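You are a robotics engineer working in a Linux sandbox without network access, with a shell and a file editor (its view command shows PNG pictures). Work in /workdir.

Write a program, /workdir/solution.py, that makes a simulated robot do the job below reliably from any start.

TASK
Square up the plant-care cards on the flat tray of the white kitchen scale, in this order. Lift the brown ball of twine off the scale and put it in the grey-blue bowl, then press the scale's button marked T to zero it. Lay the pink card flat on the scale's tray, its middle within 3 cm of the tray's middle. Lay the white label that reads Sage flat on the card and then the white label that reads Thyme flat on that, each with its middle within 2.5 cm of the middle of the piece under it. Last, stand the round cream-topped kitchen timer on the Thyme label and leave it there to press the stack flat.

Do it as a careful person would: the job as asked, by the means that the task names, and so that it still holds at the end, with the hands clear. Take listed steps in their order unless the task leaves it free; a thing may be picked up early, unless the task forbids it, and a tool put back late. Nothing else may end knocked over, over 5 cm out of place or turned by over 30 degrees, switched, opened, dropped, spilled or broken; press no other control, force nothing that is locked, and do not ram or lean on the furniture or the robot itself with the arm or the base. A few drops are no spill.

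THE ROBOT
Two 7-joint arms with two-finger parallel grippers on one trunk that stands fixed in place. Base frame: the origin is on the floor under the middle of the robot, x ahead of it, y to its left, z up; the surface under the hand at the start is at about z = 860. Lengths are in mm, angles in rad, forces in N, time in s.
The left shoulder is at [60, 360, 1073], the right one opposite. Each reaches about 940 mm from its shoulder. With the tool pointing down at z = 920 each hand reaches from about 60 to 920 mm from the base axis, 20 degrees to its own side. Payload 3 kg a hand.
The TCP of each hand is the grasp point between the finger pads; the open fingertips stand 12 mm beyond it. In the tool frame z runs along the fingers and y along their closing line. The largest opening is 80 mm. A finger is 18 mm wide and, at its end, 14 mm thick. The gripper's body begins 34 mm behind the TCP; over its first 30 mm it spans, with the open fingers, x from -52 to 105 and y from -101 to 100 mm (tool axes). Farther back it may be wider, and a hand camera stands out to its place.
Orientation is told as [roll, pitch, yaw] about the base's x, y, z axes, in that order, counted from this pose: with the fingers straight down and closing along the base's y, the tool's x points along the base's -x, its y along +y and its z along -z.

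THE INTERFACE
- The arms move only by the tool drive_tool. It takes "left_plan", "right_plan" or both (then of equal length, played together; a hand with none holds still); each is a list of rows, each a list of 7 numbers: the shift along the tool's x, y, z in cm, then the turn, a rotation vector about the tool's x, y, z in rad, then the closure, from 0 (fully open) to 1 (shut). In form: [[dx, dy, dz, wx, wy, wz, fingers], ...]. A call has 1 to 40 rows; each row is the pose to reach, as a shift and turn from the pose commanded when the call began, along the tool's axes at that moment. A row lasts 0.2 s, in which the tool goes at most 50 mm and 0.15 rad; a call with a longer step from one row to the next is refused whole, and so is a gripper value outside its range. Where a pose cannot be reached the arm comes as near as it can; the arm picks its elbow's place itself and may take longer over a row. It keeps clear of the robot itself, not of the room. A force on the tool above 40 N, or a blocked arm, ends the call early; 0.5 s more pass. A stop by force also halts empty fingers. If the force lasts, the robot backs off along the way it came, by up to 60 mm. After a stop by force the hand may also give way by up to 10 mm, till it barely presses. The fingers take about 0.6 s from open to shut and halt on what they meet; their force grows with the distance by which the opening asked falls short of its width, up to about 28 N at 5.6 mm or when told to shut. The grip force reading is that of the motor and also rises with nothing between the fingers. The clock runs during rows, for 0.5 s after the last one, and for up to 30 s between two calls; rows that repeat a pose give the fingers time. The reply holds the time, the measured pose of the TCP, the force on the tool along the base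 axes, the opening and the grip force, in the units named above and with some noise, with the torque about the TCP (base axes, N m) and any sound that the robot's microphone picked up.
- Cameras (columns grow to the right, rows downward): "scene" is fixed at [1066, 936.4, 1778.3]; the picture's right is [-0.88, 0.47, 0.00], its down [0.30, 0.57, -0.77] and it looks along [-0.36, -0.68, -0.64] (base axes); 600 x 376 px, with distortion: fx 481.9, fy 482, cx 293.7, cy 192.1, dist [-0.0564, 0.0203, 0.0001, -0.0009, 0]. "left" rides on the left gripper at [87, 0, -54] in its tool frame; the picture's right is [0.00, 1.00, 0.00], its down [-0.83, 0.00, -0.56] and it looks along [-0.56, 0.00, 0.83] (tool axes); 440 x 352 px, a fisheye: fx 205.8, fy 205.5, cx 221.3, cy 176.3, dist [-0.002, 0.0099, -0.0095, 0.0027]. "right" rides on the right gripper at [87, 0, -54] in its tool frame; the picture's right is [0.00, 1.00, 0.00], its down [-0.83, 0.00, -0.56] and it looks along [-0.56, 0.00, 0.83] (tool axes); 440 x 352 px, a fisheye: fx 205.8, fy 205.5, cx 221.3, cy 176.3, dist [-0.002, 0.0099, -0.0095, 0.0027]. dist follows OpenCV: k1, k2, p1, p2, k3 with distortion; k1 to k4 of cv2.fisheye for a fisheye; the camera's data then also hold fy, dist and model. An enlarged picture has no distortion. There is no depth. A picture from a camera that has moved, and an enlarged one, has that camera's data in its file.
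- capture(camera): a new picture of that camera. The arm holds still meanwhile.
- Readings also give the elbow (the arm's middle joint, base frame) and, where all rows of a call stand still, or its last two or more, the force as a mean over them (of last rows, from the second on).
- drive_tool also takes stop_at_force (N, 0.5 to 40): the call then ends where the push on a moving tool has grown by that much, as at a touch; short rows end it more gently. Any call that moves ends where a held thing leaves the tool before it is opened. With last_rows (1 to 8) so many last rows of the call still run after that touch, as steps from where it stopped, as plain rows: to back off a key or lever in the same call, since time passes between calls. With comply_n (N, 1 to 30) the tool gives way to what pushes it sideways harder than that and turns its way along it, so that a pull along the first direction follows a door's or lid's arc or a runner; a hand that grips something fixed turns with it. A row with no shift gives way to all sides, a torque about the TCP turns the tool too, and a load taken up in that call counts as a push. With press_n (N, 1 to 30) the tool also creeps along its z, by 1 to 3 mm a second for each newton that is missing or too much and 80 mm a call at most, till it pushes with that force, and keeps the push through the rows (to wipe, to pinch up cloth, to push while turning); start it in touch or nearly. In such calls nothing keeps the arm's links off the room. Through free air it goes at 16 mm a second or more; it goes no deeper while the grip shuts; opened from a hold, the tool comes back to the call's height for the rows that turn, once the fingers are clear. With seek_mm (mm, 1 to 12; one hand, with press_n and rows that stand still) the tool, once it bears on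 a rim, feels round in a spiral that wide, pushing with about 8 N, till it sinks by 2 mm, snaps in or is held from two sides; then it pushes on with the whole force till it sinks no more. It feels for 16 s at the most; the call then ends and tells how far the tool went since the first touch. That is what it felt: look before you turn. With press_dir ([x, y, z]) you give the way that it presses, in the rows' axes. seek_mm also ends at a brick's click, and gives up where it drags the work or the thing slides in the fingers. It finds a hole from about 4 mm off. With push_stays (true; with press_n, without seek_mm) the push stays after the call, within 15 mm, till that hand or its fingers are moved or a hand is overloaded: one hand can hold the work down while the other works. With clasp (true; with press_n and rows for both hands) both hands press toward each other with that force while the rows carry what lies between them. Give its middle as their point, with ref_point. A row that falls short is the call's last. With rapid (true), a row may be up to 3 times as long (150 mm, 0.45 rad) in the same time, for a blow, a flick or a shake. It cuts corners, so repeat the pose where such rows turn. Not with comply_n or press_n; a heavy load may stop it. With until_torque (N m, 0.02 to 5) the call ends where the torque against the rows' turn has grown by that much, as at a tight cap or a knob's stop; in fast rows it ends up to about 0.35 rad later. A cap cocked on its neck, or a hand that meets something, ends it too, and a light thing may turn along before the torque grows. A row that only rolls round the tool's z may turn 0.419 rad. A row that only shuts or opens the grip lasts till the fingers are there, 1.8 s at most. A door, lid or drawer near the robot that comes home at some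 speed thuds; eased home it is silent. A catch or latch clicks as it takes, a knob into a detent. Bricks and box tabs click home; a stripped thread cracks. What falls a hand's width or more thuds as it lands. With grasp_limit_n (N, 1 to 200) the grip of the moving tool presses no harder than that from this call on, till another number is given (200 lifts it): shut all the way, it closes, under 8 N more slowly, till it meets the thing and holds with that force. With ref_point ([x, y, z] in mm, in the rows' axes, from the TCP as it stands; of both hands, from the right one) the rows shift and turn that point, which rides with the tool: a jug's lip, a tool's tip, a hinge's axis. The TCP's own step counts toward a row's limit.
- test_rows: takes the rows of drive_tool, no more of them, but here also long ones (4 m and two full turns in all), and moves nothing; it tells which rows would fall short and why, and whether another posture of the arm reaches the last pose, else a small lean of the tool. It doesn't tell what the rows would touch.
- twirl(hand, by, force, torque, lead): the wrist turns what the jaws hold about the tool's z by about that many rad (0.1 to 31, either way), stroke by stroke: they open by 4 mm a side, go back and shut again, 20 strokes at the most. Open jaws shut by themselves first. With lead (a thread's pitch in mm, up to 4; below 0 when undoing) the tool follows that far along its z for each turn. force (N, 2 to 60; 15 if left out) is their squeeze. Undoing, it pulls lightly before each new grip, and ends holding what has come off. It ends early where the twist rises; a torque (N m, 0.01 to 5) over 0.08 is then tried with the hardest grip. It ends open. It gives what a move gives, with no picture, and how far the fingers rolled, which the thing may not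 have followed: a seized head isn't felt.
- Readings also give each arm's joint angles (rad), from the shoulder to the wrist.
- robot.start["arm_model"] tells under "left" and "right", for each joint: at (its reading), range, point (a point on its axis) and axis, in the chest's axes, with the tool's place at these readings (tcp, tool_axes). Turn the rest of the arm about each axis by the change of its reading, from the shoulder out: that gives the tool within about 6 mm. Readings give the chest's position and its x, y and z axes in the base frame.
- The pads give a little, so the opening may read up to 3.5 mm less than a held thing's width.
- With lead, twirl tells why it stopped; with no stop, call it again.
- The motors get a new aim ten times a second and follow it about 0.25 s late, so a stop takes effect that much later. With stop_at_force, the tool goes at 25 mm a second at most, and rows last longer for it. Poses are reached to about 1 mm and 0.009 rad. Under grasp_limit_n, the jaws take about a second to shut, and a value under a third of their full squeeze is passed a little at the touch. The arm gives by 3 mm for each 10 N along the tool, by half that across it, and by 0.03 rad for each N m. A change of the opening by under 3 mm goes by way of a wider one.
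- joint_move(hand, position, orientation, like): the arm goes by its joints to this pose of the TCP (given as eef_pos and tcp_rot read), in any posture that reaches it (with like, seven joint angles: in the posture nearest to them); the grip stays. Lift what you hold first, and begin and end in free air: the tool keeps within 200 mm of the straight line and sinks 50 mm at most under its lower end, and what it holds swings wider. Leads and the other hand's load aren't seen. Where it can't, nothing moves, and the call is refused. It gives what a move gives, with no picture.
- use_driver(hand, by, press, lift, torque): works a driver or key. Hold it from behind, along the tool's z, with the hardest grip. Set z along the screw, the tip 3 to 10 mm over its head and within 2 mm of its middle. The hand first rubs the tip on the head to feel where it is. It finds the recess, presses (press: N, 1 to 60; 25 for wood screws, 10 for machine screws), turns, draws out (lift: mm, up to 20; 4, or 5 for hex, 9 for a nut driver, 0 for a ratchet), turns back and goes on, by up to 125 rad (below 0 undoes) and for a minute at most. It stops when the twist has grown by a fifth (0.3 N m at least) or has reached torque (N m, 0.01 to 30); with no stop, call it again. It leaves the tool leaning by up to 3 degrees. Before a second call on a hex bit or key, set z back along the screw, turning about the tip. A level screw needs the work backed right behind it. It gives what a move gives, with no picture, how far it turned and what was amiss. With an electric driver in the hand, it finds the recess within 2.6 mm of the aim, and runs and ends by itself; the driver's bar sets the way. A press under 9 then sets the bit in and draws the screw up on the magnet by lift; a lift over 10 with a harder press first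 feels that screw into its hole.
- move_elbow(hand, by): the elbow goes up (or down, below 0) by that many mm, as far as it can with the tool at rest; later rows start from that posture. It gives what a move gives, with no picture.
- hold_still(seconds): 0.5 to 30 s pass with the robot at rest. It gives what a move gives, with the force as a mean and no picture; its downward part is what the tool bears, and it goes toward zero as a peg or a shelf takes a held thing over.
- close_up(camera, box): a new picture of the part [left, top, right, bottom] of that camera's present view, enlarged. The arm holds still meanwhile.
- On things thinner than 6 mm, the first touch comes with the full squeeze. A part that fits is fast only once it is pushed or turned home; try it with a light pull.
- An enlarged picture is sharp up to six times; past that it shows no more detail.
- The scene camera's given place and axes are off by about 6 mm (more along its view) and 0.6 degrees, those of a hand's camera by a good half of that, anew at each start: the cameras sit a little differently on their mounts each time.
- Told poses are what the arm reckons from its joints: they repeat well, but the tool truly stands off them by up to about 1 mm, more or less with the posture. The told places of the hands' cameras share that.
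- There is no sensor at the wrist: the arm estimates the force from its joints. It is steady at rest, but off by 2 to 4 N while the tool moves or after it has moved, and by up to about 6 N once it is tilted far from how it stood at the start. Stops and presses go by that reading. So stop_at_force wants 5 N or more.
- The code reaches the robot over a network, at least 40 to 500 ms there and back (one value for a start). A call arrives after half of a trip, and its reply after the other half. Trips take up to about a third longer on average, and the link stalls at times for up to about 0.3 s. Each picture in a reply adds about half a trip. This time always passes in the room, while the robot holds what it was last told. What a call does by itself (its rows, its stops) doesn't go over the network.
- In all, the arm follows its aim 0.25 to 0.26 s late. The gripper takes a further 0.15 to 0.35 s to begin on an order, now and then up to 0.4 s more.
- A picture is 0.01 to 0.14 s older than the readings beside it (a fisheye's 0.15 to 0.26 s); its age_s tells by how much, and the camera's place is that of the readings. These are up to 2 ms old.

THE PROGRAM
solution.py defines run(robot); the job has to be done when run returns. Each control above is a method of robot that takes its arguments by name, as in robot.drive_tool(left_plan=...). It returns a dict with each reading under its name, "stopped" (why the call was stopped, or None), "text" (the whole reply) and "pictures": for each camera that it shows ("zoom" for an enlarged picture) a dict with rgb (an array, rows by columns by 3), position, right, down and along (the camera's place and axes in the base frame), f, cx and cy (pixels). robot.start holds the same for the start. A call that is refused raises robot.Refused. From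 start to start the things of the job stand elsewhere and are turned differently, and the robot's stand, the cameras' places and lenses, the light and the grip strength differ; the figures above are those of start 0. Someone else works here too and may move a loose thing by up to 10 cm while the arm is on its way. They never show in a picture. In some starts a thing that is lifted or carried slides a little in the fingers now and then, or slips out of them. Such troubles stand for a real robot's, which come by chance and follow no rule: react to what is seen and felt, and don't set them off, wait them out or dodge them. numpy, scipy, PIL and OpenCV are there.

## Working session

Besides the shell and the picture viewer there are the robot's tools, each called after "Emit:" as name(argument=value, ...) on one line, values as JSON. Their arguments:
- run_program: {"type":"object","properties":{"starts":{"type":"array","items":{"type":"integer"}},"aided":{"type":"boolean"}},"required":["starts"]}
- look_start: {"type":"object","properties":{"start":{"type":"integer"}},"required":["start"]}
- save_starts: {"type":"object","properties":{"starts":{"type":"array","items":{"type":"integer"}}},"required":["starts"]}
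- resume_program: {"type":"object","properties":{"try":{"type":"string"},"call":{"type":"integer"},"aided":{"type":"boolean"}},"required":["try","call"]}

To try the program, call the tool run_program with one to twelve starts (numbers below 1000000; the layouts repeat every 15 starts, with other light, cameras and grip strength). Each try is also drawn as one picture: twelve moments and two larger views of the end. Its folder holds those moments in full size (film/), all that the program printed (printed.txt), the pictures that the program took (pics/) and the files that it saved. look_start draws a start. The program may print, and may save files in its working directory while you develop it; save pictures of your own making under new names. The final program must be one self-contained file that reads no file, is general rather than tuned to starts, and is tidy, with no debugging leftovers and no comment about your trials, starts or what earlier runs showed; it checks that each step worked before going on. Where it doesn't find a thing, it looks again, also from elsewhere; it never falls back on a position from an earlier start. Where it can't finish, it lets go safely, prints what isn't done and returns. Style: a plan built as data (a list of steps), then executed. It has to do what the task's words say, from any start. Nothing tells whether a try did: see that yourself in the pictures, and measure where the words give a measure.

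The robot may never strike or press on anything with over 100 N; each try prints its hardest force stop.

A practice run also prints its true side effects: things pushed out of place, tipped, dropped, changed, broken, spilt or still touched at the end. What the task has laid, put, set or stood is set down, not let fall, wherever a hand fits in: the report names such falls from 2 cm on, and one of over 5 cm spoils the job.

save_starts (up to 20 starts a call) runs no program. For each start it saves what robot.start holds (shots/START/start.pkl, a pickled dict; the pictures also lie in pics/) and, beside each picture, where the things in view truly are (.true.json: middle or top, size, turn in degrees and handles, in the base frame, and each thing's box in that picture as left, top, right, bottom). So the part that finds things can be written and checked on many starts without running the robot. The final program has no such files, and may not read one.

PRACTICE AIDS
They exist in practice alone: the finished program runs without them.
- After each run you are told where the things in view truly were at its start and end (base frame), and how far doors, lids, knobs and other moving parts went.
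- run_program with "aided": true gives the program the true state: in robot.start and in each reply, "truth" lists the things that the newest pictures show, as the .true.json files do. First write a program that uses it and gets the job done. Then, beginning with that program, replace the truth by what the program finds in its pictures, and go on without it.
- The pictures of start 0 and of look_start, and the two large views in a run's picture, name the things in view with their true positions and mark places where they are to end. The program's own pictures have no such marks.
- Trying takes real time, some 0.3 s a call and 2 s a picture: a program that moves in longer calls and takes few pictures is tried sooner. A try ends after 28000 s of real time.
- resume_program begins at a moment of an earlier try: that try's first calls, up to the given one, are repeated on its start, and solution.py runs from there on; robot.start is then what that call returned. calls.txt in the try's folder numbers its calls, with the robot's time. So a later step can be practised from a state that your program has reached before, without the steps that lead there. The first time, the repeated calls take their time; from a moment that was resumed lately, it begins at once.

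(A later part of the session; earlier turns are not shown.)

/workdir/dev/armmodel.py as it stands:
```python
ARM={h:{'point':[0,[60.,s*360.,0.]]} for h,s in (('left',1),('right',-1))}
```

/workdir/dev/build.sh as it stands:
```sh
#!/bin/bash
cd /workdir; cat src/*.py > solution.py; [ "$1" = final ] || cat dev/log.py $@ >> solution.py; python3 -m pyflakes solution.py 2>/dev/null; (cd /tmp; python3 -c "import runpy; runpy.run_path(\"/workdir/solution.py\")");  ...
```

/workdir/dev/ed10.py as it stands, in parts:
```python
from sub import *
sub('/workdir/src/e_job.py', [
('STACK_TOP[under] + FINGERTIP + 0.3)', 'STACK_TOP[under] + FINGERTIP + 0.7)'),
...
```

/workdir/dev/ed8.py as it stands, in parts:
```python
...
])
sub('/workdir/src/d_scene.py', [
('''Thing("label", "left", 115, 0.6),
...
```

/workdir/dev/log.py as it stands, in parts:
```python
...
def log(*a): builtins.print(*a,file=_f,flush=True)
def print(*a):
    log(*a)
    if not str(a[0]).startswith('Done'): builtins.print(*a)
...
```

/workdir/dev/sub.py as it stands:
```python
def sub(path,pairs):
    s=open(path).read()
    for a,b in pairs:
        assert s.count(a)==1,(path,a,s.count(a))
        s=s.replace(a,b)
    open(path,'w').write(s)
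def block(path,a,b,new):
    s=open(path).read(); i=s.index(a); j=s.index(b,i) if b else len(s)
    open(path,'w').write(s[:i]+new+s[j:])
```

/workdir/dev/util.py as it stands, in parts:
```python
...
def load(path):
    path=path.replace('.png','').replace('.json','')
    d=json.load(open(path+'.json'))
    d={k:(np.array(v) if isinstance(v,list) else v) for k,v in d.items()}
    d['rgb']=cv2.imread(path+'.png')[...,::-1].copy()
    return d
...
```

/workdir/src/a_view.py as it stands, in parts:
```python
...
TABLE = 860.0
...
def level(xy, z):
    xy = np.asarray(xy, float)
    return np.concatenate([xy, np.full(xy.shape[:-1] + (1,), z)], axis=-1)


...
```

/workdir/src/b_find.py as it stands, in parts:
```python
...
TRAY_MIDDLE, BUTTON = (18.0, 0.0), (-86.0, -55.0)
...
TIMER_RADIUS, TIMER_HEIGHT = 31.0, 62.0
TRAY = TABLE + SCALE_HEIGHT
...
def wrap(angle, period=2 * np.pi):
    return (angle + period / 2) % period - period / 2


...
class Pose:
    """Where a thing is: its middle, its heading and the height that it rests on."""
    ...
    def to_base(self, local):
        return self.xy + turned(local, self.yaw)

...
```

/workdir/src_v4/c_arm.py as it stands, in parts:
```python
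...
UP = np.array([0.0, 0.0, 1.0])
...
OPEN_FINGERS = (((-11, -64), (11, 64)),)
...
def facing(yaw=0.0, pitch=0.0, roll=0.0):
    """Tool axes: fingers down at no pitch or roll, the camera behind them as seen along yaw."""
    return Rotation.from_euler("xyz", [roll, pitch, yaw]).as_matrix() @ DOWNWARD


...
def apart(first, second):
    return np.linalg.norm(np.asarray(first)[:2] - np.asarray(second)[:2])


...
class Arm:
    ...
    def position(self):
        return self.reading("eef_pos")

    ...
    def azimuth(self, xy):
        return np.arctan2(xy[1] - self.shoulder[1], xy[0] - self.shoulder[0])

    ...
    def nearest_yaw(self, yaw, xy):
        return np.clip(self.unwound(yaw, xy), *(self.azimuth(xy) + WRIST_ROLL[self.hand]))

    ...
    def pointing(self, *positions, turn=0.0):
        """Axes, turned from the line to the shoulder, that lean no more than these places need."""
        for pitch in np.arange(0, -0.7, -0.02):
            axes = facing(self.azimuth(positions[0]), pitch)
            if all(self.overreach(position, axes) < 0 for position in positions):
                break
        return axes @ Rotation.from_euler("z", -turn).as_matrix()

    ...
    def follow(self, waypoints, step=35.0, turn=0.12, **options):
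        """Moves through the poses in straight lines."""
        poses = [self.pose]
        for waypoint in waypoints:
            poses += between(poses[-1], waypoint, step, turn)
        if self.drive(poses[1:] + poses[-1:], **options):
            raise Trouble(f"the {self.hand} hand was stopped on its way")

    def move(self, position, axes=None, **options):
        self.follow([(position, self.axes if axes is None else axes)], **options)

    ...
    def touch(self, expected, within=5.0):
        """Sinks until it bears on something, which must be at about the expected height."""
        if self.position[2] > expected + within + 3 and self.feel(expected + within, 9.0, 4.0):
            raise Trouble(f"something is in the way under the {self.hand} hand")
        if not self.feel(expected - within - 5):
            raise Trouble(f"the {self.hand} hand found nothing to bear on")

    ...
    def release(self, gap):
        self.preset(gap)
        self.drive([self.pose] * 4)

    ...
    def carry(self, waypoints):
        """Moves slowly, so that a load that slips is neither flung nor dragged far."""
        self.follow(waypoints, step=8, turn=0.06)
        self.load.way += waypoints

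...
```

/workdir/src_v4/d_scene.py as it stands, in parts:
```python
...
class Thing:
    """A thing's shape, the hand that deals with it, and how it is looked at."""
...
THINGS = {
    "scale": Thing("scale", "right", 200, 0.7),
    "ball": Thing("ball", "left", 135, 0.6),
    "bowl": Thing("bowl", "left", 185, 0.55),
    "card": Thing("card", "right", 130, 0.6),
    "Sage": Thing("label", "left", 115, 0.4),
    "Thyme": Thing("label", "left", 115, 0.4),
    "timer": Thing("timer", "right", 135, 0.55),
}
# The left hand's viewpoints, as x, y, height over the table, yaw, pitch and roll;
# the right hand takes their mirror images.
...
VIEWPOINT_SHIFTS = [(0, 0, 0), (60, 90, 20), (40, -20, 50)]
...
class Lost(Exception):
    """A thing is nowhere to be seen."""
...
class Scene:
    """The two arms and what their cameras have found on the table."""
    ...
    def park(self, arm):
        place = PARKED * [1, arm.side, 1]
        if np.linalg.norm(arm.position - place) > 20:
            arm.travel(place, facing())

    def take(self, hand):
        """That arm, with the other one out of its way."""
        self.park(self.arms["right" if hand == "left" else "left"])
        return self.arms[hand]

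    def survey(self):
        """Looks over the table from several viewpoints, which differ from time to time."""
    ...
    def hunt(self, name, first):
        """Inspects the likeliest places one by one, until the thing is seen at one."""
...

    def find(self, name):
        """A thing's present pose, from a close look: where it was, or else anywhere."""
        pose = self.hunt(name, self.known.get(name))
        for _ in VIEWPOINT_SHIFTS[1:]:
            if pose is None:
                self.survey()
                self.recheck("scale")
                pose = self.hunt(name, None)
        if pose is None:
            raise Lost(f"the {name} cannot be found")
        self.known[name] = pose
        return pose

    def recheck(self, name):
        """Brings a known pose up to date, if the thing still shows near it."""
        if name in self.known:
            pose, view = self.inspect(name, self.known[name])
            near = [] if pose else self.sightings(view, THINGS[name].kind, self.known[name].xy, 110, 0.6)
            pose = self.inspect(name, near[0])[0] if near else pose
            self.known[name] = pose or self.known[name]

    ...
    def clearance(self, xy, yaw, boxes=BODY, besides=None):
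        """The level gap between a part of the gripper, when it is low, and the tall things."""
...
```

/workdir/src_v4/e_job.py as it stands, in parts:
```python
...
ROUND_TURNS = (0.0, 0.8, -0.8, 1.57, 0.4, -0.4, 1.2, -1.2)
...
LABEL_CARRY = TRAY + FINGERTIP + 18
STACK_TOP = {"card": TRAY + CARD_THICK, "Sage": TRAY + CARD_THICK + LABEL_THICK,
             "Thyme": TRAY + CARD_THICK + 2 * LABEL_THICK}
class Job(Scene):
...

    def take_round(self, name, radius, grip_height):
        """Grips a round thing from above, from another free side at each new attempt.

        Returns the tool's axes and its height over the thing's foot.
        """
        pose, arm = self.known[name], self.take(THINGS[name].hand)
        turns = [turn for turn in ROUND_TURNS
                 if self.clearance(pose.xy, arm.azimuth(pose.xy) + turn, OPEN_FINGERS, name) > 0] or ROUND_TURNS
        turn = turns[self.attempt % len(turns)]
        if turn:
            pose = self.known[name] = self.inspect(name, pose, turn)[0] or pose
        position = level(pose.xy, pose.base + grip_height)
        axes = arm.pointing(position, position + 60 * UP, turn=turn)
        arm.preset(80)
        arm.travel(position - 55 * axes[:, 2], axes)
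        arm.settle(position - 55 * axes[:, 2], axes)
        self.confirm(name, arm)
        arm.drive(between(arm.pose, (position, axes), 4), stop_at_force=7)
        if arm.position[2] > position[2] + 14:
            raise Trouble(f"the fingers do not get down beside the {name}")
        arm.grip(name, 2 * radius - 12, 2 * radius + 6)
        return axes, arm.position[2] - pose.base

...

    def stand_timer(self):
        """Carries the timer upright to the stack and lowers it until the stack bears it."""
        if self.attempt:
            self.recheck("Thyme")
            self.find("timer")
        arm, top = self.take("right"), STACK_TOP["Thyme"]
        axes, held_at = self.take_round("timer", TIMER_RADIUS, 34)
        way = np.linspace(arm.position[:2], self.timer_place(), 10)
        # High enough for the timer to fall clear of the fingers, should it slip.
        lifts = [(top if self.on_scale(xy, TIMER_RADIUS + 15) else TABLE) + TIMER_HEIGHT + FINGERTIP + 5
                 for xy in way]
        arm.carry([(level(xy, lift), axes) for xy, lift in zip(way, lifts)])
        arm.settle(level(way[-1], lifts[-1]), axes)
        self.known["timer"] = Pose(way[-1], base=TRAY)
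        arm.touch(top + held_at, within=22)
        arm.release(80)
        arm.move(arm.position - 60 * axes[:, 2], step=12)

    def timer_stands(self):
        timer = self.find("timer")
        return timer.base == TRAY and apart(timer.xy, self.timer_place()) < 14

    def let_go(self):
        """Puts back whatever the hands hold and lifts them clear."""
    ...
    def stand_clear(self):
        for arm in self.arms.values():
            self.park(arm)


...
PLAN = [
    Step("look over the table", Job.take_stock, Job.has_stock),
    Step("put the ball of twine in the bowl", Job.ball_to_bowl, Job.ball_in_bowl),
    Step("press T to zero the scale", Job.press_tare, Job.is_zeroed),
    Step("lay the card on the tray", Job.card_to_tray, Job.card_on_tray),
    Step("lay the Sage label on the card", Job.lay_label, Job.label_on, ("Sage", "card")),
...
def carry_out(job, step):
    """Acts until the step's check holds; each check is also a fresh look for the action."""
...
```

```bash
cd /workdir && python3 - <<'E'
import sys; sys.path.insert(0,'dev')
from sub import sub, block
sub('src/d_scene.py',[('''    "timer": Thing("timer", "right", 135, 0.55),
''','''    "timer": Thing("timer", "right", 135, 0.55),
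    "fallen timer": Thing("fallen timer", "right", 135, 0.72),
''')])
block('src/d_scene.py','    def find(self, name):','    def recheck(','''    def find(self, name):
        """A thing's present pose, from a close look: where it was, or else anywhere."""
        guises = [guise for guise in (name, "fallen " + name) if guise in THINGS]
        for again in range(len(VIEWPOINT_SHIFTS)):
            if again:
                self.survey()
                self.recheck("scale")
            for guise in guises:
                pose = self.hunt(guise, None if again else self.known.get(name))
                if pose:
                    pose.fallen = guise != name
                    self.known[name] = self.known[guise] = pose
                    return pose
        raise Lost(f"the {name} cannot be found")

''')
sub('src/e_job.py',[
('def take_round(self, name, radius, grip_height):','def take_round(self, name, radius, grip_height, turns=ROUND_TURNS):'),
('''        turns = [turn for turn in ROUND_TURNS
                 if self.clearance(pose.xy, arm.azimuth(pose.xy) + turn, OPEN_FINGERS, name) > 0] or ROUND_TURNS
''','''        turns = [turn for turn in turns
                 if self.clearance(pose.xy, arm.azimuth(pose.xy) + turn, OPEN_FINGERS, name) > 0] or turns
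'''),
('''STACK_TOP = {''','''# A fallen timer is set up at this place beside the scale, by a hand that leans this far.
RIGHTING_PLACE, RIGHTING_LEAN = (-10.0, -195.0), 1.1
STACK_TOP = {'''),
('''    def stand_timer(self):
        """Carries the timer upright to the stack and lowers it until the stack bears it."""
''','''    def right_timer(self):
        """Takes the fallen timer across its middle and tips it until it settles on its foot."""
        arm, timer = self.take("right"), self.known["timer"]
        turn = arm.nearest_yaw(timer.yaw + np.pi, timer.xy) - arm.azimuth(timer.xy)
        axes, held_at = self.take_round("fallen timer", TIMER_RADIUS, TIMER_RADIUS + 4, [turn])
        above = level(self.known["scale"].to_base(RIGHTING_PLACE), TRAY + held_at + 15)
        yaws = arm.azimuth(above) + np.linspace(turn, -np.pi / 2, 3)
        leaning = facing(yaws[-1], RIGHTING_LEAN)
        arm.carry([(level(arm.position[:2], above[2]), axes),
                   *((above, facing(yaw)) for yaw in yaws), (above, leaning)])
        self.known["timer"] = Pose(above[:2])
        arm.touch(TABLE + TIMER_RADIUS * np.sin(RIGHTING_LEAN) + held_at * np.cos(RIGHTING_LEAN), within=12)
        arm.release(80)
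        arm.move(arm.position - 80 * leaning[:, 2], step=5)

    def stand_timer(self):
        """Carries the timer upright to the stack and lowers it until the stack bears it."""
        if self.known["timer"].fallen:
            return self.right_timer()
'''),
('''        return timer.base == TRAY and apart(timer.xy''','''        return not timer.fallen and timer.base == TRAY and apart(timer.xy''')])
E
cat > dev/e9.py <<'E'

_Job=Job
def Job(robot):
    robot.start.setdefault('arm_model',ARM)
    job=_Job(robot); job.arms['right'].mount=np.array(MOUNT)
    job.known.update(scale=Pose(np.array([690.,-60])),Thyme=Pose(np.array([707.,-58]),np.radians(4),TRAY),timer=Pose(np.array([802.,-217])),bowl=Pose(np.array([764.,165])))
    job.edge=Pose(np.array([570.,-160])); job.surveys=1
    return job
del PLAN[:-1]
E
python3 - <<'E'
import pickle
m=pickle.load(open('/workdir/dev/fallen.pkl','rb'))[0][2]
open('/workdir/dev/m127.py','w').write(f'MOUNT={m.tolist()}\n')
E
dev/build.sh dev/armmodel.py dev/m127.py dev/e9.py
```

```text
1305 solution.py
```

Emit:
resume_program(try="029_start127", call=199)

```text
start 127: the program ran to its end; ended at 570 s after 51 calls; force stops 0; side effects: none; picture: runs/032_start127/film.png
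truly, at the start (base frame, mm): ball of twine middle [710.0, -60.0, 913.0], turned -90.0 degrees; soaking bowl middle [764.0, 165.0, 890.0], turned 148.0 degrees; kitchen scale tare button middle [604.0, -115.0, 879.0], slid to -0.0 (shut 0.0, open 2.0); index card middle [673.0, -292.0, 861.0], turned 0.0 degrees; kitchen scale pan top [708.0, -60.0, 878.0], turned -90.0 degrees; sage plant label middle [616.0, 239.0, 861.0], turned 0.0 degrees; thyme plant label middle [699.0, 457.0, 861.0], turned 0.0 degrees; kitchen timer middle [802.0, -217.0, 877.0], turned 34.0 degrees; kitchen scale middle [690.0, -60.0, 869.0], turned -90.0 degrees; dial middle [802.0, -217.0, 908.0], turned to 0.0 degrees (shut 0.0, open 355.0)
truly, at the end (base frame, mm): ball of twine middle [754.0, 168.0, 899.0], turned -73.0 degrees; soaking bowl middle [764.0, 165.0, 890.0], turned 148.0 degrees; kitchen scale tare button middle [604.0, -115.0, 879.0], slid to -0.0 (shut 0.0, open 2.0); index card middle [706.0, -60.0, 879.0], turned 4.0 degrees; kitchen scale pan top [708.0, -60.0, 878.0], turned -90.0 degrees; sage plant label middle [705.0, -58.0, 880.0], turned -86.0 degrees; thyme plant label middle [707.0, -58.0, 882.0], turned -86.0 degrees; kitchen timer middle [725.0, -56.0, 900.0], turned -139.0 degrees; dial middle [725.0, -56.0, 931.0], turned to 0.0 degrees (shut 0.0, open 355.0); kitchen scale middle [690.0, -60.0, 869.0], turned -90.0 degrees
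truly, parts that move: kitchen scale tare button slides from 0 (shut) to 2 (open) mm: -0 at the start, -0 to -0 on the way, -0 at the end; dial turns from 0 (shut) to 355 (open) degrees: 0 at the start, 0 to 0 on the way, 0 at the end
```

```bash
cd /workdir; cat runs/032_start127/log.txt | cut -c1-230; md5sum dev/final_v4.py
```

```text
    inspect timer lead (802.0,-217.0) yaw 0.0 base 860 s 0.00 -> None t 454.3 cpu 0.0
    inspect fallen timer lead (802.0,-217.0) yaw 0.0 base 860 s 0.00 -> (780.3,-222.1) yaw 276.5 base 860 s 1.00 t 456.9 cpu 0.2
    inspect fallen timer lead (780.3,-222.1) yaw 276.5 base 860 s 1.00 -> (779.0,-221.6) yaw 276.9 base 860 s 1.00 t 461.8 cpu 0.2
    confirm (779.0,-221.6) yaw 276.9 base 860 s 1.00 -> (779.5,-222.3) yaw 276.6 base 860 s 0.99
    grip fallen timer gap 61.6 f 28.9 at [ 779.5 -221.4  895. ] t 470.6 cpu 0.0
    touch exp 903.5 at [ 679.7 -255.4  900.5] gap 61.6 t 497.1 cpu 0.0
    inspect timer lead (680.0,-255.0) yaw 0.0 base 860 s 0.00 -> (679.1,-254.6) yaw 0.0 base 860 s 1.00 t 508.1 cpu 0.0
    inspect Thyme lead (707.0,-58.0) yaw 4.0 base 878 s 0.00 -> (714.2,-56.6) yaw 5.0 base 878 s 0.80 t 517.1 cpu 0.3
    inspect timer lead (679.1,-254.6) yaw 0.0 base 860 s 1.00 -> (679.5,-254.5) yaw 0.0 base 860 s 1.00 t 525.6 cpu 0.1
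    inspect timer lead (679.5,-254.5) yaw 0.0 base 860 s 1.00 -> (679.0,-254.7) yaw 0.0 base 860 s 1.00 t 529.2 cpu 0.1
    confirm (679.0,-254.7) yaw 0.0 base 860 s 1.00 -> (679.0,-255.1) yaw 0.0 base 860 s 0.61
    grip timer gap 61.6 f 28.6 at [ 679.2 -254.6  894. ] t 540.2 cpu 0.0
    touch exp 917.0 at [725.1 -55.3 916.8] gap 61.6 t 558.7 cpu 0.0
    inspect timer lead (724.2,-55.7) yaw 0.0 base 878 s 0.00 -> (726.8,-52.7) yaw 0.0 base 878 s 0.96 t 564.9 cpu 0.1
Done: stand the timer on the Thyme label
real 301 cpu 1
7da59d7d8ea8d0ca3db4310448f80635  dev/final_v4.py
```

View /workdir/runs/032_start127/film.png

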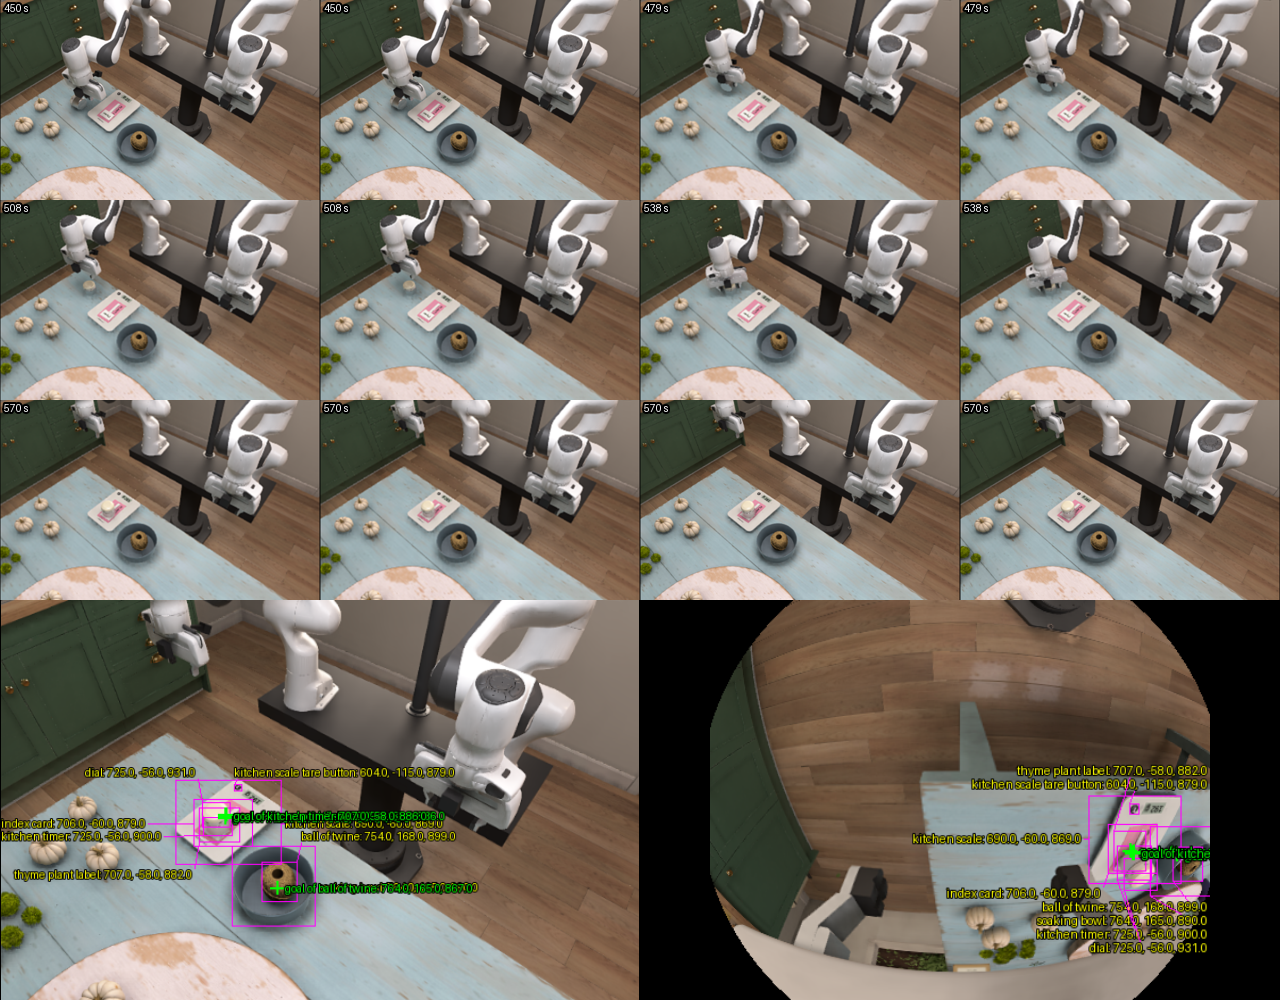

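```bash
cd /workdir && cat > dev/d2.py <<'E'

# stress test: lays the timer on its side at random places and headings, then runs the last step
import zlib
def truth(job,tag):
    for t in job.robot.capture(camera='scene')['truth']:
        if t['name']=='kitchen timer': print(tag,t.get('centre'),'tilt',t.get('tilt'))
def topple(job,k):
    rng=np.random.default_rng(zlib.crc32(job.robot.start['pictures']['scene']['rgb'].tobytes())+k)
    sc=job.known['scale']; job.attempt=0
    job.known['Thyme']=Pose(sc.to_base(TRAY_MIDDLE),0,TRAY); job.recheck=lambda n: n!='Thyme' and Scene.recheck(job,n)
    arm=job.take('right'); job.find('timer'); axes,held=job.take_round('timer',31,34)
    above=level(sc.to_base(RIGHTING_PLACE),TRAY+60); yaw=arm.azimuth(above)-np.pi/2; lean=facing(yaw,1.1)
    arm.follow([(level(arm.position[:2],above[2]),axes),(above,facing(yaw)),(above,lean)],step=15)
    arm.touch(TABLE+43,within=14); arm.release(80); arm.move(arm.position-80*lean[:,2],step=4)
    job.known['timer']=Pose(above[:2]+[0,-25]); t=job.find('timer')
    if not t.fallen: print('scaffold: did not topple'); return
    turn=arm.nearest_yaw(t.yaw+np.pi,t.xy)-arm.azimuth(t.xy)
    axes,held=job.take_round('fallen timer',31,35,[turn])
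    tray=k==2
    local=[rng.uniform(-20,40),rng.uniform(-30,30)] if tray else [rng.uniform(-40,110),rng.uniform(-240,-128)]
    to=level(sc.to_base(local),TRAY+52); new=-2.06+5.66*(k+rng.random())/3 if rng.random()<.5 else rng.uniform(-2.06,3.6)
    arm.follow([(level(arm.position[:2],to[2]),axes)]+[(to,arm.pointing(to,to-20*UP,turn=a)) for a in np.linspace(turn,new,4)],step=15)
    arm.touch((TRAY if tray else TABLE)+held,within=12); arm.release(80); arm.move(arm.position-70*arm.axes[:,2],step=10)
    job.known['timer']=Pose(to[:2]+rng.uniform(-60,60,2)*(not tray)+[0,-170*tray])
    job.park(arm); truth(job,f'laid local {np.round(local)} cap {np.degrees(wrap(arm.azimuth(to)+new+np.pi)):.0f}')
STACK_TOP['Thyme']=TRAY
def run(robot):
    job=Job(robot)
    for step in PLAN[:2]: carry_out(job,step)
    for k in range(3):
        try:
            topple(job,k); log('=== cycle',k); t=job.arms['right'].reply['t']
            ok=carry_out(job,PLAN[-1]); n=job.attempt; job.stand_clear(); truth(job,f' -> {ok} attempts {n} in {job.arms["right"].reply["t"]-t:.0f} s')
        except Exception as e:
            print('EXC',repr(e)); job.let_go(); job.stand_clear(); truth(job,'at exc'); break
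E
dev/build.sh dev/d2.py
```

```text
1329 solution.py
```

Emit:
run_program(starts=[53,57,54,50,58,45], aided=true)

```text
start 53: the program ran to its end; ended at 202 s after 103 calls; force stops 0; side effects: timer tipped; picture: runs/033_start53/film.png
truly, at the start (base frame, mm): ball of twine middle [760.0, -60.0, 913.0], turned -90.0 degrees; soaking bowl middle [776.0, 278.0, 890.0], turned -89.0 degrees; kitchen scale tare button middle [654.0, -115.0, 879.0], slid to -0.0 (shut 0.0, open 2.0); index card middle [739.0, -311.0, 861.0], turned 0.0 degrees; kitchen scale pan top [758.0, -60.0, 878.0], turned -90.0 degrees; sage plant label middle [690.0, 120.0, 861.0], turned 0.0 degrees; thyme plant label middle [757.0, 454.0, 861.0], turned 0.0 degrees; kitchen timer middle [773.0, -210.0, 877.0], turned 39.0 degrees; dial middle [773.0, -210.0, 908.0], turned to 0.0 degrees (shut 0.0, open 355.0); kitchen scale middle [740.0, -60.0, 869.0], turned -90.0 degrees
truly, at the end (base frame, mm): ball of twine middle [758.0, 281.0, 899.0], turned -68.0 degrees; soaking bowl middle [776.0, 278.0, 890.0], turned -89.0 degrees; kitchen scale tare button middle [654.0, -115.0, 879.0], slid to -0.0 (shut 0.0, open 2.0); index card middle [739.0, -311.0, 861.0], turned 0.0 degrees; kitchen scale pan top [758.0, -60.0, 878.0], turned -90.0 degrees; sage plant label middle [690.0, 120.0, 861.0], turned 0.0 degrees; thyme plant label middle [757.0, 454.0, 861.0], turned 0.0 degrees; kitchen timer middle [803.0, -253.0, 891.0], turned 37.0 degrees; dial middle [821.0, -278.0, 891.0], turned to 0.3 degrees (shut 0.0, open 355.0)
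truly, parts that move: kitchen scale tare button slides from 0 (shut) to 2 (open) mm: -0 at the start, -0 to -0 on the way, -0 at the end; dial turns from 0 (shut) to 355 (open) degrees: 0 at the start, 0 to 0.3 on the way, 0.3 at the end; wire vine sprig turns from 0 (shut) to 80 (open) degrees: 0 at the start, 0 to 0 on the way, 0 at the end; wire vine sprig turns from 0 (shut) to 80 (open) degrees: 0 at the start, 0 to 0 on the way, 0 at the end; wire vine sprig turns from 0 (shut) to 80 (open) degrees: 0 at the start, 0 to 0 on the way, 0 at the end; wire vine sprig turns from 0 (shut) to 80 (open) degrees: 0 at the start, 0 to 0 on the way, 0 at the end; wire vine sprig turns from 0 (shut) to 80 (open) degrees: 0 at the start, 0 to 0 on the way, 0 at the end; wire vine sprig turns from 0 (shut) to 80 (open) degrees: 0 at the start, 0 to 0 on the way, 0 at the end
EXC Trouble('the fallen timer slipped out of the fingers')
at exc [803.0, -253.0, 891.0] tilt 90

start 57: the program ran to its end; ended at 180 s after 99 calls; force stops 0; side effects: timer tipped; picture: runs/033_start57/film.png
truly, at the start (base frame, mm): ball of twine middle [760.0, -10.0, 913.0], turned -90.0 degrees; soaking bowl middle [840.0, 180.0, 890.0], turned -90.0 degrees; kitchen scale tare button middle [654.0, -65.0, 879.0], slid to -0.0 (shut 0.0, open 2.0); index card middle [721.0, -177.0, 861.0], turned 0.0 degrees; kitchen scale pan top [758.0, -10.0, 878.0], turned -90.0 degrees; sage plant label middle [699.0, 289.0, 861.0], turned 0.0 degrees; thyme plant label middle [768.0, 379.0, 861.0], turned 0.0 degrees; kitchen timer middle [872.0, -172.0, 877.0], turned 135.0 degrees; kitchen scale middle [740.0, -10.0, 869.0], turned -90.0 degrees; dial middle [872.0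, -172.0, 908.0], turned to 0.0 degrees (shut 0.0, open 355.0)
truly, at the end (base frame, mm): ball of twine middle [830.0, 183.0, 899.0], turned -75.0 degrees; soaking bowl middle [840.0, 180.0, 890.0], turned -90.0 degrees; kitchen scale tare button middle [654.0, -65.0, 879.0], slid to -0.0 (shut 0.0, open 2.0); index card middle [721.0, -177.0, 861.0], turned 0.0 degrees; kitchen scale pan top [758.0, -10.0, 878.0], turned -90.0 degrees; sage plant label middle [699.0, 289.0, 861.0], turned 0.0 degrees; thyme plant label middle [768.0, 379.0, 861.0], turned 0.0 degrees; kitchen timer middle [734.0, -174.0, 892.0], turned 42.0 degrees; dial middle [754.0, -197.0, 892.0], turned to 0.0 degrees (shut 0.0, open 355.0)
truly, parts that move: kitchen scale tare button slides from 0 (shut) to 2 (open) mm: -0 at the start, -0 to -0 on the way, -0 at the end; dial turns from 0 (shut) to 355 (open) degrees: 0 at the start, 0 to 0 on the way, 0 at the end; wire vine sprig turns from 0 (shut) to 80 (open) degrees: 0 at the start, 0 to 0 on the way, 0 at the end; wire vine sprig turns from 0 (shut) to 80 (open) degrees: 0 at the start, 0 to 0 on the way, 0 at the end; wire vine sprig turns from 0 (shut) to 80 (open) degrees: 0 at the start, 0 to 0 on the way, 0 at the end; wire vine sprig turns from 0 (shut) to 80 (open) degrees: 0 at the start, 0 to 0 on the way, 0 at the end; wire vine sprig turns from 0 (shut) to 80 (open) degrees: 0 at the start, 0 to 0 on the way, 0 at the end; wire vine sprig turns from 0 (shut) to 80 (open) degrees: 0 at the start, 0 to 0 on the way, 0 at the end
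EXC Trouble('the fallen timer slipped out of the fingers')
at exc [734.0, -174.0, 892.0] tilt 90

start 54: the program ran to its end; ended at 145 s after 70 calls; force stops 0; side effects: none; picture: runs/033_start54/film.png
truly, at the start (base frame, mm): ball of twine middle [660.0, -110.0, 913.0], turned -90.0 degrees; soaking bowl middle [727.0, 144.0, 890.0], turned -103.0 degrees; kitchen scale tare button middle [554.0, -165.0, 879.0], slid to -0.0 (shut 0.0, open 2.0); index card middle [584.0, -248.0, 861.0], turned 0.0 degrees; kitchen scale pan top [658.0, -110.0, 878.0], turned -90.0 degrees; sage plant label middle [545.0, 61.0, 861.0], turned 0.0 degrees; thyme plant label middle [596.0, 347.0, 861.0], turned 0.0 degrees; kitchen timer middle [741.0, -372.0, 877.0], turned -46.0 degrees; dial middle [741.0, -372.0, 908.0], turned to 0.0 degrees (shut 0.0, open 355.0); kitchen scale middle [640.0, -110.0, 869.0], turned -90.0 degrees; mini pumpkin middle [861.0, -410.0, 893.0], turned -166.0 degrees; mini pumpkin middle [910.0, -240.0, 893.0], turned -27.0 degrees
truly, at the end (base frame, mm): ball of twine middle [718.0, 147.0, 899.0], turned -70.0 degrees; soaking bowl middle [727.0, 144.0, 890.0], turned -103.0 degrees; kitchen scale tare button middle [554.0, -165.0, 879.0], slid to -0.0 (shut 0.0, open 2.0); index card middle [584.0, -248.0, 861.0], turned 0.0 degrees; kitchen scale pan top [658.0, -110.0, 878.0], turned -90.0 degrees; sage plant label middle [545.0, 61.0, 861.0], turned 0.0 degrees; thyme plant label middle [596.0, 347.0, 861.0], turned 0.0 degrees; kitchen timer middle [735.0, -367.0, 877.0], turned -51.0 degrees; dial middle [735.0, -367.0, 908.0], turned to 0.0 degrees (shut 0.0, open 355.0); kitchen scale middle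 [640.0, -110.0, 869.0], turned -90.0 degrees; mini pumpkin middle [861.0, -410.0, 893.0], turned -166.0 degrees
truly, parts that move: kitchen scale tare button slides from 0 (shut) to 2 (open) mm: -0 at the start, -0 to -0 on the way, -0 at the end; dial turns from 0 (shut) to 355 (open) degrees: 0 at the start, 0 to 0 on the way, 0 at the end; wire vine sprig turns from 0 (shut) to 80 (open) degrees: 0 at the start, 0 to 0 on the way, 0 at the end; wire vine sprig turns from 0 (shut) to 80 (open) degrees: 0 at the start, 0 to 0 on the way, 0 at the end; wire vine sprig turns from 0 (shut) to 80 (open) degrees: 0 at the start, 0 to 0 on the way, 0 at the end; wire vine sprig turns from 0 (shut) to 80 (open) degrees: 0 at the start, 0 to 0 on the way, 0 at the end; wire vine sprig turns from 0 (shut) to 80 (open) degrees: 0 at the start, 0 to 0 on the way, 0 at the end; wire vine sprig turns from 0 (shut) to 80 (open) degrees: 0 at the start, 0 to 0 on the way, 0 at the end
EXC Trouble('the timer slipped out of the fingers')
at exc [735.0, -367.0, 877.0] tilt 0

start 50: the program ran to its end; ended at 898 s after 466 calls; force stops 0; side effects: timer tipped; picture: runs/033_start50/film.png
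truly, at the start (base frame, mm): ball of twine middle [660.0, -60.0, 913.0], turned -90.0 degrees; soaking bowl middle [696.0, 177.0, 890.0], turned 16.0 degrees; kitchen scale tare button middle [554.0, -115.0, 879.0], slid to -0.0 (shut 0.0, open 2.0); index card middle [583.0, -267.0, 861.0], turned 0.0 degrees; kitchen scale pan top [658.0, -60.0, 878.0], turned -90.0 degrees; sage plant label middle [560.0, 121.0, 861.0], turned 0.0 degrees; thyme plant label middle [642.0, 455.0, 861.0], turned 0.0 degrees; kitchen timer middle [709.0, -266.0, 877.0], turned 146.0 degrees; kitchen scale middle [640.0, -60.0, 869.0], turned -90.0 degrees; dial middle [709.0, -266.0, 908.0], turned to 0.0 degrees (shut 0.0, open 355.0)
truly, at the end (base frame, mm): ball of twine middle [686.0, 180.0, 899.0], turned -115.0 degrees; soaking bowl middle [696.0, 177.0, 890.0], turned 16.0 degrees; kitchen scale tare button middle [554.0, -115.0, 879.0], slid to -0.0 (shut 0.0, open 2.0); index card middle [583.0, -267.0, 861.0], turned 1.0 degrees; kitchen scale pan top [658.0, -60.0, 878.0], turned -90.0 degrees; sage plant label middle [560.0, 121.0, 861.0], turned 0.0 degrees; thyme plant label middle [642.0, 455.0, 861.0], turned 0.0 degrees; kitchen timer middle [620.0, -62.0, 909.0], turned -122.0 degrees; dial middle [646.0, -78.0, 909.0], turned to 0.3 degrees (shut 0.0, open 355.0); mini pumpkin middle [861.0, -360.0, 893.0], turned -166.0 degrees; kitchen scale middle [640.0, -60.0, 869.0], turned -90.0 degrees
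truly, parts that move: kitchen scale tare button slides from 0 (shut) to 2 (open) mm: -0 at the start, -0 to -0 on the way, -0 at the end; dial turns from 0 (shut) to 355 (open) degrees: 0 at the start, 0 to 1.1 on the way, 0.3 at the end; wire vine sprig turns from 0 (shut) to 80 (open) degrees: 0 at the start, 0 to 0 on the way, 0 at the end; wire vine sprig turns from 0 (shut) to 80 (open) degrees: 0 at the start, 0 to 0 on the way, 0 at the end; wire vine sprig turns from 0 (shut) to 80 (open) degrees: 0 at the start, 0 to 0 on the way, 0 at the end; wire vine sprig turns from 0 (shut) to 80 (open) degrees: 0 at the start, 0 to 0 on the way, 0 at the end; wire vine sprig turns from 0 (shut) to 80 (open) degrees: 0 at the start, 0 to 0 on the way, 0 at the end; wire vine sprig turns from 0 (shut) to 80 (open) degrees: 0 at the start, 0 to 0 on the way, 0 at the end
While trying to put the ball of twine in the bowl: the ball is no longer where it was
laid local [  75. -151.] cap 151 [733.0, -207.0, 891.0] tilt 90
 -> True attempts 2 in 98 s [668.0, -62.0, 895.0] tilt 0
laid local [  -2. -171.] cap 10 [620.0, -215.0, 891.0] tilt 90
 -> True attempts 2 in 146 s [668.0, -61.0, 895.0] tilt 0
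laid local [-9. -9.] cap -30 [620.0, -62.0, 909.0] tilt 90
EXC Lost('the timer cannot be found')
at exc [620.0, -62.0, 909.0] tilt 90

start 58: the program ran to its end; ended at 963 s after 493 calls; force stops 0; side effects: timer tipped; spare pumpkin was pushed out of place; picture: runs/033_start58/film.png
truly, at the start (base frame, mm): ball of twine middle [710.0, -110.0, 913.0], turned -90.0 degrees; soaking bowl middle [798.0, 192.0, 890.0], turned -80.0 degrees; kitchen scale tare button middle [604.0, -165.0, 879.0], slid to -0.0 (shut 0.0, open 2.0); index card middle [635.0, -374.0, 861.0], turned 0.0 degrees; kitchen scale pan top [708.0, -110.0, 878.0], turned -90.0 degrees; sage plant label middle [598.0, 151.0, 861.0], turned 0.0 degrees; thyme plant label middle [622.0, 428.0, 861.0], turned 0.0 degrees; kitchen timer middle [767.0, -331.0, 877.0], turned -105.0 degrees; kitchen scale middle [690.0, -110.0, 869.0], turned -90.0 degrees; dial middle [767.0, -331.0, 908.0], turned to 0.0 degrees (shut 0.0, open 355.0)
truly, at the end (base frame, mm): ball of twine middle [785.0, 195.0, 899.0], turned -67.0 degrees; soaking bowl middle [798.0, 192.0, 890.0], turned -80.0 degrees; kitchen scale tare button middle [604.0, -165.0, 879.0], slid to -0.0 (shut 0.0, open 2.0); index card middle [635.0, -374.0, 861.0], turned 0.0 degrees; kitchen scale pan top [708.0, -110.0, 878.0], turned -90.0 degrees; sage plant label middle [598.0, 151.0, 861.0], turned 0.0 degrees; thyme plant label middle [622.0, 428.0, 861.0], turned 0.0 degrees; kitchen timer middle [715.0, -132.0, 909.0], turned 102.0 degrees; mini pumpkin middle [673.0, -250.0, 893.0], turned 140.0 degrees; kitchen scale middle [690.0, -110.0, 869.0], turned -90.0 degrees; dial middle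 [744.0, -126.0, 909.0], turned to 0.1 degrees (shut 0.0, open 355.0)
truly, parts that move: kitchen scale tare button slides from 0 (shut) to 2 (open) mm: -0 at the start, -0 to -0 on the way, -0 at the end; dial turns from 0 (shut) to 355 (open) degrees: 0 at the start, 0 to 0.2 on the way, 0.1 at the end; wire vine sprig turns from 0 (shut) to 80 (open) degrees: 0 at the start, 0 to 0 on the way, 0 at the end; wire vine sprig turns from 0 (shut) to 80 (open) degrees: 0 at the start, 0 to 0 on the way, 0 at the end; wire vine sprig turns from 0 (shut) to 80 (open) degrees: 0 at the start, 0 to 0 on the way, 0 at the end; wire vine sprig turns from 0 (shut) to 80 (open) degrees: 0 at the start, 0 to 0 on the way, 0 at the end; wire vine sprig turns from 0 (shut) to 80 (open) degrees: 0 at the start, 0 to 0 on the way, 0 at the end; wire vine sprig turns from 0 (shut) to 80 (open) degrees: 0 at the start, 0 to 0 on the way, 0 at the end
laid local [  25. -153.] cap -111 [720.0, -252.0, 891.0] tilt 90
 -> True attempts 2 in 134 s [718.0, -109.0, 895.0] tilt 0
laid local [  82. -175.] cap -88 [772.0, -272.0, 891.0] tilt 90
 -> True attempts 2 in 115 s [717.0, -110.0, 895.0] tilt 0
laid local [ 37. -20.] cap 14 [715.0, -132.0, 909.0] tilt 90
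EXC Lost('the timer cannot be found')
at exc [715.0, -132.0, 909.0] tilt 90

start 45: the program ran to its end; ended at 466 s after 213 calls; force stops 0; side effects: spare pumpkin was pushed out of place; picture: runs/033_start45/film.png
truly, at the start (base frame, mm): ball of twine middle [710.0, -60.0, 913.0], turned -90.0 degrees; soaking bowl middle [805.0, 149.0, 890.0], turned -165.0 degrees; kitchen scale tare button middle [604.0, -115.0, 879.0], slid to -0.0 (shut 0.0, open 2.0); index card middle [695.0, -253.0, 861.0], turned 0.0 degrees; kitchen scale pan top [708.0, -60.0, 878.0], turned -90.0 degrees; sage plant label middle [605.0, 100.0, 861.0], turned 0.0 degrees; thyme plant label middle [691.0, 334.0, 861.0], turned 0.0 degrees; kitchen timer middle [809.0, -301.0, 877.0], turned 170.0 degrees; dial middle [809.0, -301.0, 908.0], turned to 0.0 degrees (shut 0.0, open 355.0); kitchen scale middle [690.0, -60.0, 869.0], turned -90.0 degrees; mini pumpkin middle [911.0, -360.0, 893.0], turned -166.0 degrees; mini pumpkin middle [960.0, -190.0, 893.0], turned -27.0 degrees
truly, at the end (base frame, mm): ball of twine middle [795.0, 153.0, 899.0], turned -73.0 degrees; soaking bowl middle [805.0, 149.0, 890.0], turned -165.0 degrees; kitchen scale tare button middle [604.0, -115.0, 879.0], slid to -0.0 (shut 0.0, open 2.0); index card middle [688.0, -248.0, 861.0], turned 1.0 degrees; kitchen scale pan top [708.0, -60.0, 878.0], turned -90.0 degrees; sage plant label middle [605.0, 100.0, 861.0], turned 0.0 degrees; thyme plant label middle [691.0, 334.0, 861.0], turned 0.0 degrees; kitchen timer middle [642.0, -59.0, 895.0], turned -68.0 degrees; mini pumpkin middle [658.0, -195.0, 893.0], turned 133.0 degrees; dial middle [642.0, -59.0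, 926.0], turned to 0.1 degrees (shut 0.0, open 355.0); kitchen scale middle [690.0, -60.0, 869.0], turned -90.0 degrees
truly, parts that move: kitchen scale tare button slides from 0 (shut) to 2 (open) mm: -0 at the start, -0 to -0 on the way, -0 at the end; dial turns from 0 (shut) to 355 (open) degrees: 0 at the start, 0 to 0.2 on the way, 0.1 at the end; wire vine sprig turns from 0 (shut) to 80 (open) degrees: 0 at the start, 0 to 0 on the way, 0 at the end; wire vine sprig turns from 0 (shut) to 80 (open) degrees: 0 at the start, 0 to 0 on the way, 0 at the end; wire vine sprig turns from 0 (shut) to 80 (open) degrees: 0 at the start, 0 to 0 on the way, 0 at the end; wire vine sprig turns from 0 (shut) to 80 (open) degrees: 0 at the start, 0 to 0 on the way, 0 at the end; wire vine sprig turns from 0 (shut) to 80 (open) degrees: 0 at the start, 0 to 0 on the way, 0 at the end; wire vine sprig turns from 0 (shut) to 80 (open) degrees: 0 at the start, 0 to 0 on the way, 0 at the end
laid local [  96. -193.] cap 160 [797.0, -257.0, 891.0] tilt 90
 -> True attempts 3 in 224 s [718.0, -60.0, 895.0] tilt 0
EXC Trouble('the fingers missed the timer')
at exc [642.0, -59.0, 895.0] tilt 0
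```

```bash
cd /workdir; sed -n '/=== cycle 0/,$p' runs/033_start45/log.txt | cut -c1-170 | head -30; echo; sed -n '/=== cycle 2/,$p' runs/033_start58/log.txt | grep -v "None" | cut -c1-170 | head; echo; sed -n '/=== cycle 2/,$p' runs/033_start50/log.txt | cut -c1-110 | head -12
```

```text
=== cycle 0
    inspect timer lead (835.5,-208.7) yaw 0.0 base 860 s 0.00 -> None t 221.5 cpu 0.0
    inspect timer lead (806.3,-301.0) yaw 0.0 base 860 s 4.47 -> None t 224.6 cpu 0.0
    inspect timer lead (684.0,-81.0) yaw 0.0 base 878 s 1.57 -> None t 228.8 cpu 0.0
    inspect timer lead (747.5,-231.4) yaw 0.0 base 860 s 1.52 -> None t 232.3 cpu 0.1
    inspect timer lead (959.5,-312.9) yaw 0.0 base 860 s 0.72 -> None t 236.2 cpu 0.1
    inspect fallen timer lead (835.5,-208.7) yaw 0.0 base 860 s 0.00 -> None t 240.0 cpu 0.2
    inspect fallen timer lead (905.1,-365.1) yaw 113.2 base 860 s 4.06 -> (913.5,-362.5) yaw 164.2 base 860 s 0.81 t 273.4 cpu 0.3
    inspect fallen timer lead (913.5,-362.5) yaw 164.2 base 860 s 0.81 -> None t 276.8 cpu 0.2
    confirm (913.5,-362.5) yaw 164.2 base 860 s 0.81 -> (912.1,-364.2) yaw 155.2 base 860 s 0.58
    grip fallen timer gap 63.6 f 40.2 at [ 914.1 -362.1  895.7] t 286.1 cpu 0.0
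    touch exp 903.8 at [ 678.3 -254.7  891.8] gap 63.6 t 312.2 cpu 0.0
    inspect timer lead (678.7,-254.5) yaw 0.0 base 860 s 0.00 -> None t 323.5 cpu 0.0
    inspect timer lead (806.3,-301.0) yaw 0.0 base 860 s 4.47 -> None t 326.8 cpu 0.0
    inspect timer lead (684.0,-81.0) yaw 0.0 base 878 s 1.57 -> None t 330.9 cpu 0.0
    inspect timer lead (737.0,-188.1) yaw 0.0 base 860 s 1.25 -> None t 334.2 cpu 0.1
    inspect timer lead (772.0,-443.4) yaw 0.0 base 860 s 0.88 -> None t 338.4 cpu 0.0
    inspect fallen timer lead (678.7,-254.5) yaw 0.0 base 860 s 0.00 -> None t 342.1 cpu 0.2
    inspect fallen timer lead (830.6,-315.8) yaw 149.5 base 860 s 1.76 -> None t 347.5 cpu 0.2
    inspect fallen timer lead (759.1,-194.3) yaw 224.2 base 860 s 2.11 -> (760.9,-205.2) yaw 126.9 base 860 s 0.99 t 351.9 cpu 0.2
    inspect fallen timer lead (760.9,-205.2) yaw 126.9 base 860 s 0.99 -> (761.7,-205.9) yaw 127.0 base 860 s 0.92 t 356.4 cpu 0.2
    confirm (761.7,-205.9) yaw 127.0 base 860 s 0.92 -> (761.0,-205.5) yaw 127.0 base 860 s 0.85
    grip fallen timer gap 61.2 f 39.8 at [ 761.2 -205.7  894. ] t 366.7 cpu 0.0
    touch exp 903.0 at [ 678.6 -255.2  902.8] gap 61.2 t 383.2 cpu 0.0
    inspect timer lead (678.7,-254.5) yaw 0.0 base 860 s 0.00 -> (680.1,-255.9) yaw 0.0 base 860 s 0.96 t 394.5 cpu 0.0
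    inspect timer lead (680.1,-255.9) yaw 0.0 base 860 s 0.96 -> (680.0,-255.8) yaw 0.0 base 860 s 0.95 t 397.1 cpu 0.0
    inspect timer lead (680.0,-255.8) yaw 0.0 base 860 s 0.95 -> (680.5,-256.0) yaw 0.0 base 860 s 0.96 t 400.8 cpu 0.0
    confirm (680.5,-256.0) yaw 0.0 base 860 s 0.96 -> (681.0,-257.0) yaw 0.0 base 860 s 0.57
    grip timer gap 61.6 f 39.9 at [ 680.  -255.4  894.5] t 409.8 cpu 0.0
    touch exp 912.5 at [716.8 -59.  911.5] gap 61.6 t 428.7 cpu 0.0

=== cycle 2
    inspect fallen timer lead (908.8,-415.2) yaw 120.1 base 860 s 1.60 -> (914.4,-414.3) yaw 150.1 base 860 s 0.79 t 648.7 cpu 0.2
    inspect fallen timer lead (914.4,-414.3) yaw 150.1 base 860 s 0.79 -> (913.7,-414.8) yaw 136.4 base 860 s 0.74 t 651.4 cpu 0.3
    confirm (913.7,-414.8) yaw 136.4 base 860 s 0.74 -> (905.5,-414.9) yaw 117.5 base 860 s 0.50
    grip fallen timer gap 65.0 f 39.1 at [ 913.5 -414.7  895.2] t 659.3 cpu 0.0
    touch exp 903.6 at [ 680.2 -303.9  890. ] gap 65.0 t 684.2 cpu 0.0
    survey [array([-0.6, -3. ,  0.7, -9.4, -0.2,  7.2]), array([ 4.4, -1.8, -3.5, -3.1, -4.8,  2.9])] cpu 0.2
    inspect scale lead (689.7,-109.1) yaw 0.1 base 860 s 0.98 -> (689.3,-109.0) yaw 0.2 base 860 s 0.93 t 780.1 cpu 0.5
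    survey [array([-0.6, -3. ,  0.7, -9.4, -0.2,  7.2]), array([ 4.4, -1.8, -3.5, -3.1, -4.8,  2.9])] cpu 0.2
    inspect scale lead (689.3,-109.0) yaw 0.2 base 860 s 0.93 -> (689.4,-109.0) yaw 0.2 base 860 s 0.94 t 888.5 cpu 0.6

=== cycle 2
    inspect timer lead (631.8,-238.9) yaw 0.0 base 860 s 0.00 -> None t 625.5 cpu 0.0
    inspect timer lead (709.2,-266.1) yaw 0.0 base 860 s 11.00 -> None t 627.8 cpu 0.0
    inspect timer lead (932.3,-312.9) yaw 0.0 base 860 s 0.87 -> None t 631.1 cpu 0.1
    inspect timer lead (820.3,-350.9) yaw 0.0 base 860 s 0.75 -> None t 633.9 cpu 0.1
    inspect timer lead (872.8,-226.3) yaw 0.0 base 860 s 0.64 -> None t 636.5 cpu 0.1
    inspect fallen timer lead (631.8,-238.9) yaw 0.0 base 860 s 0.00 -> None t 639.7 cpu 0.3
    inspect fallen timer lead (724.6,-269.9) yaw 173.6 base 860 s 1.67 -> None t 644.5 cpu 0.2
    inspect fallen timer lead (865.6,-357.0) yaw 175.5 base 860 s 1.55 -> None t 649.5 cpu 0.3
    inspect fallen timer lead (844.6,-353.8) yaw 331.0 base 860 s 2.14 -> None t 652.9 cpu 0.2
    inspect fallen timer lead (987.3,-305.9) yaw 161.7 base 860 s 1.40 -> None t 657.1 cpu 0.3
    survey [array([-1.8, -1.3, -4.6, -4.6,  0.6,  1.1]), array([ 0.6,  1.5,  1.1, -3.3, -0.6,  4. ])] cpu 0.2
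```

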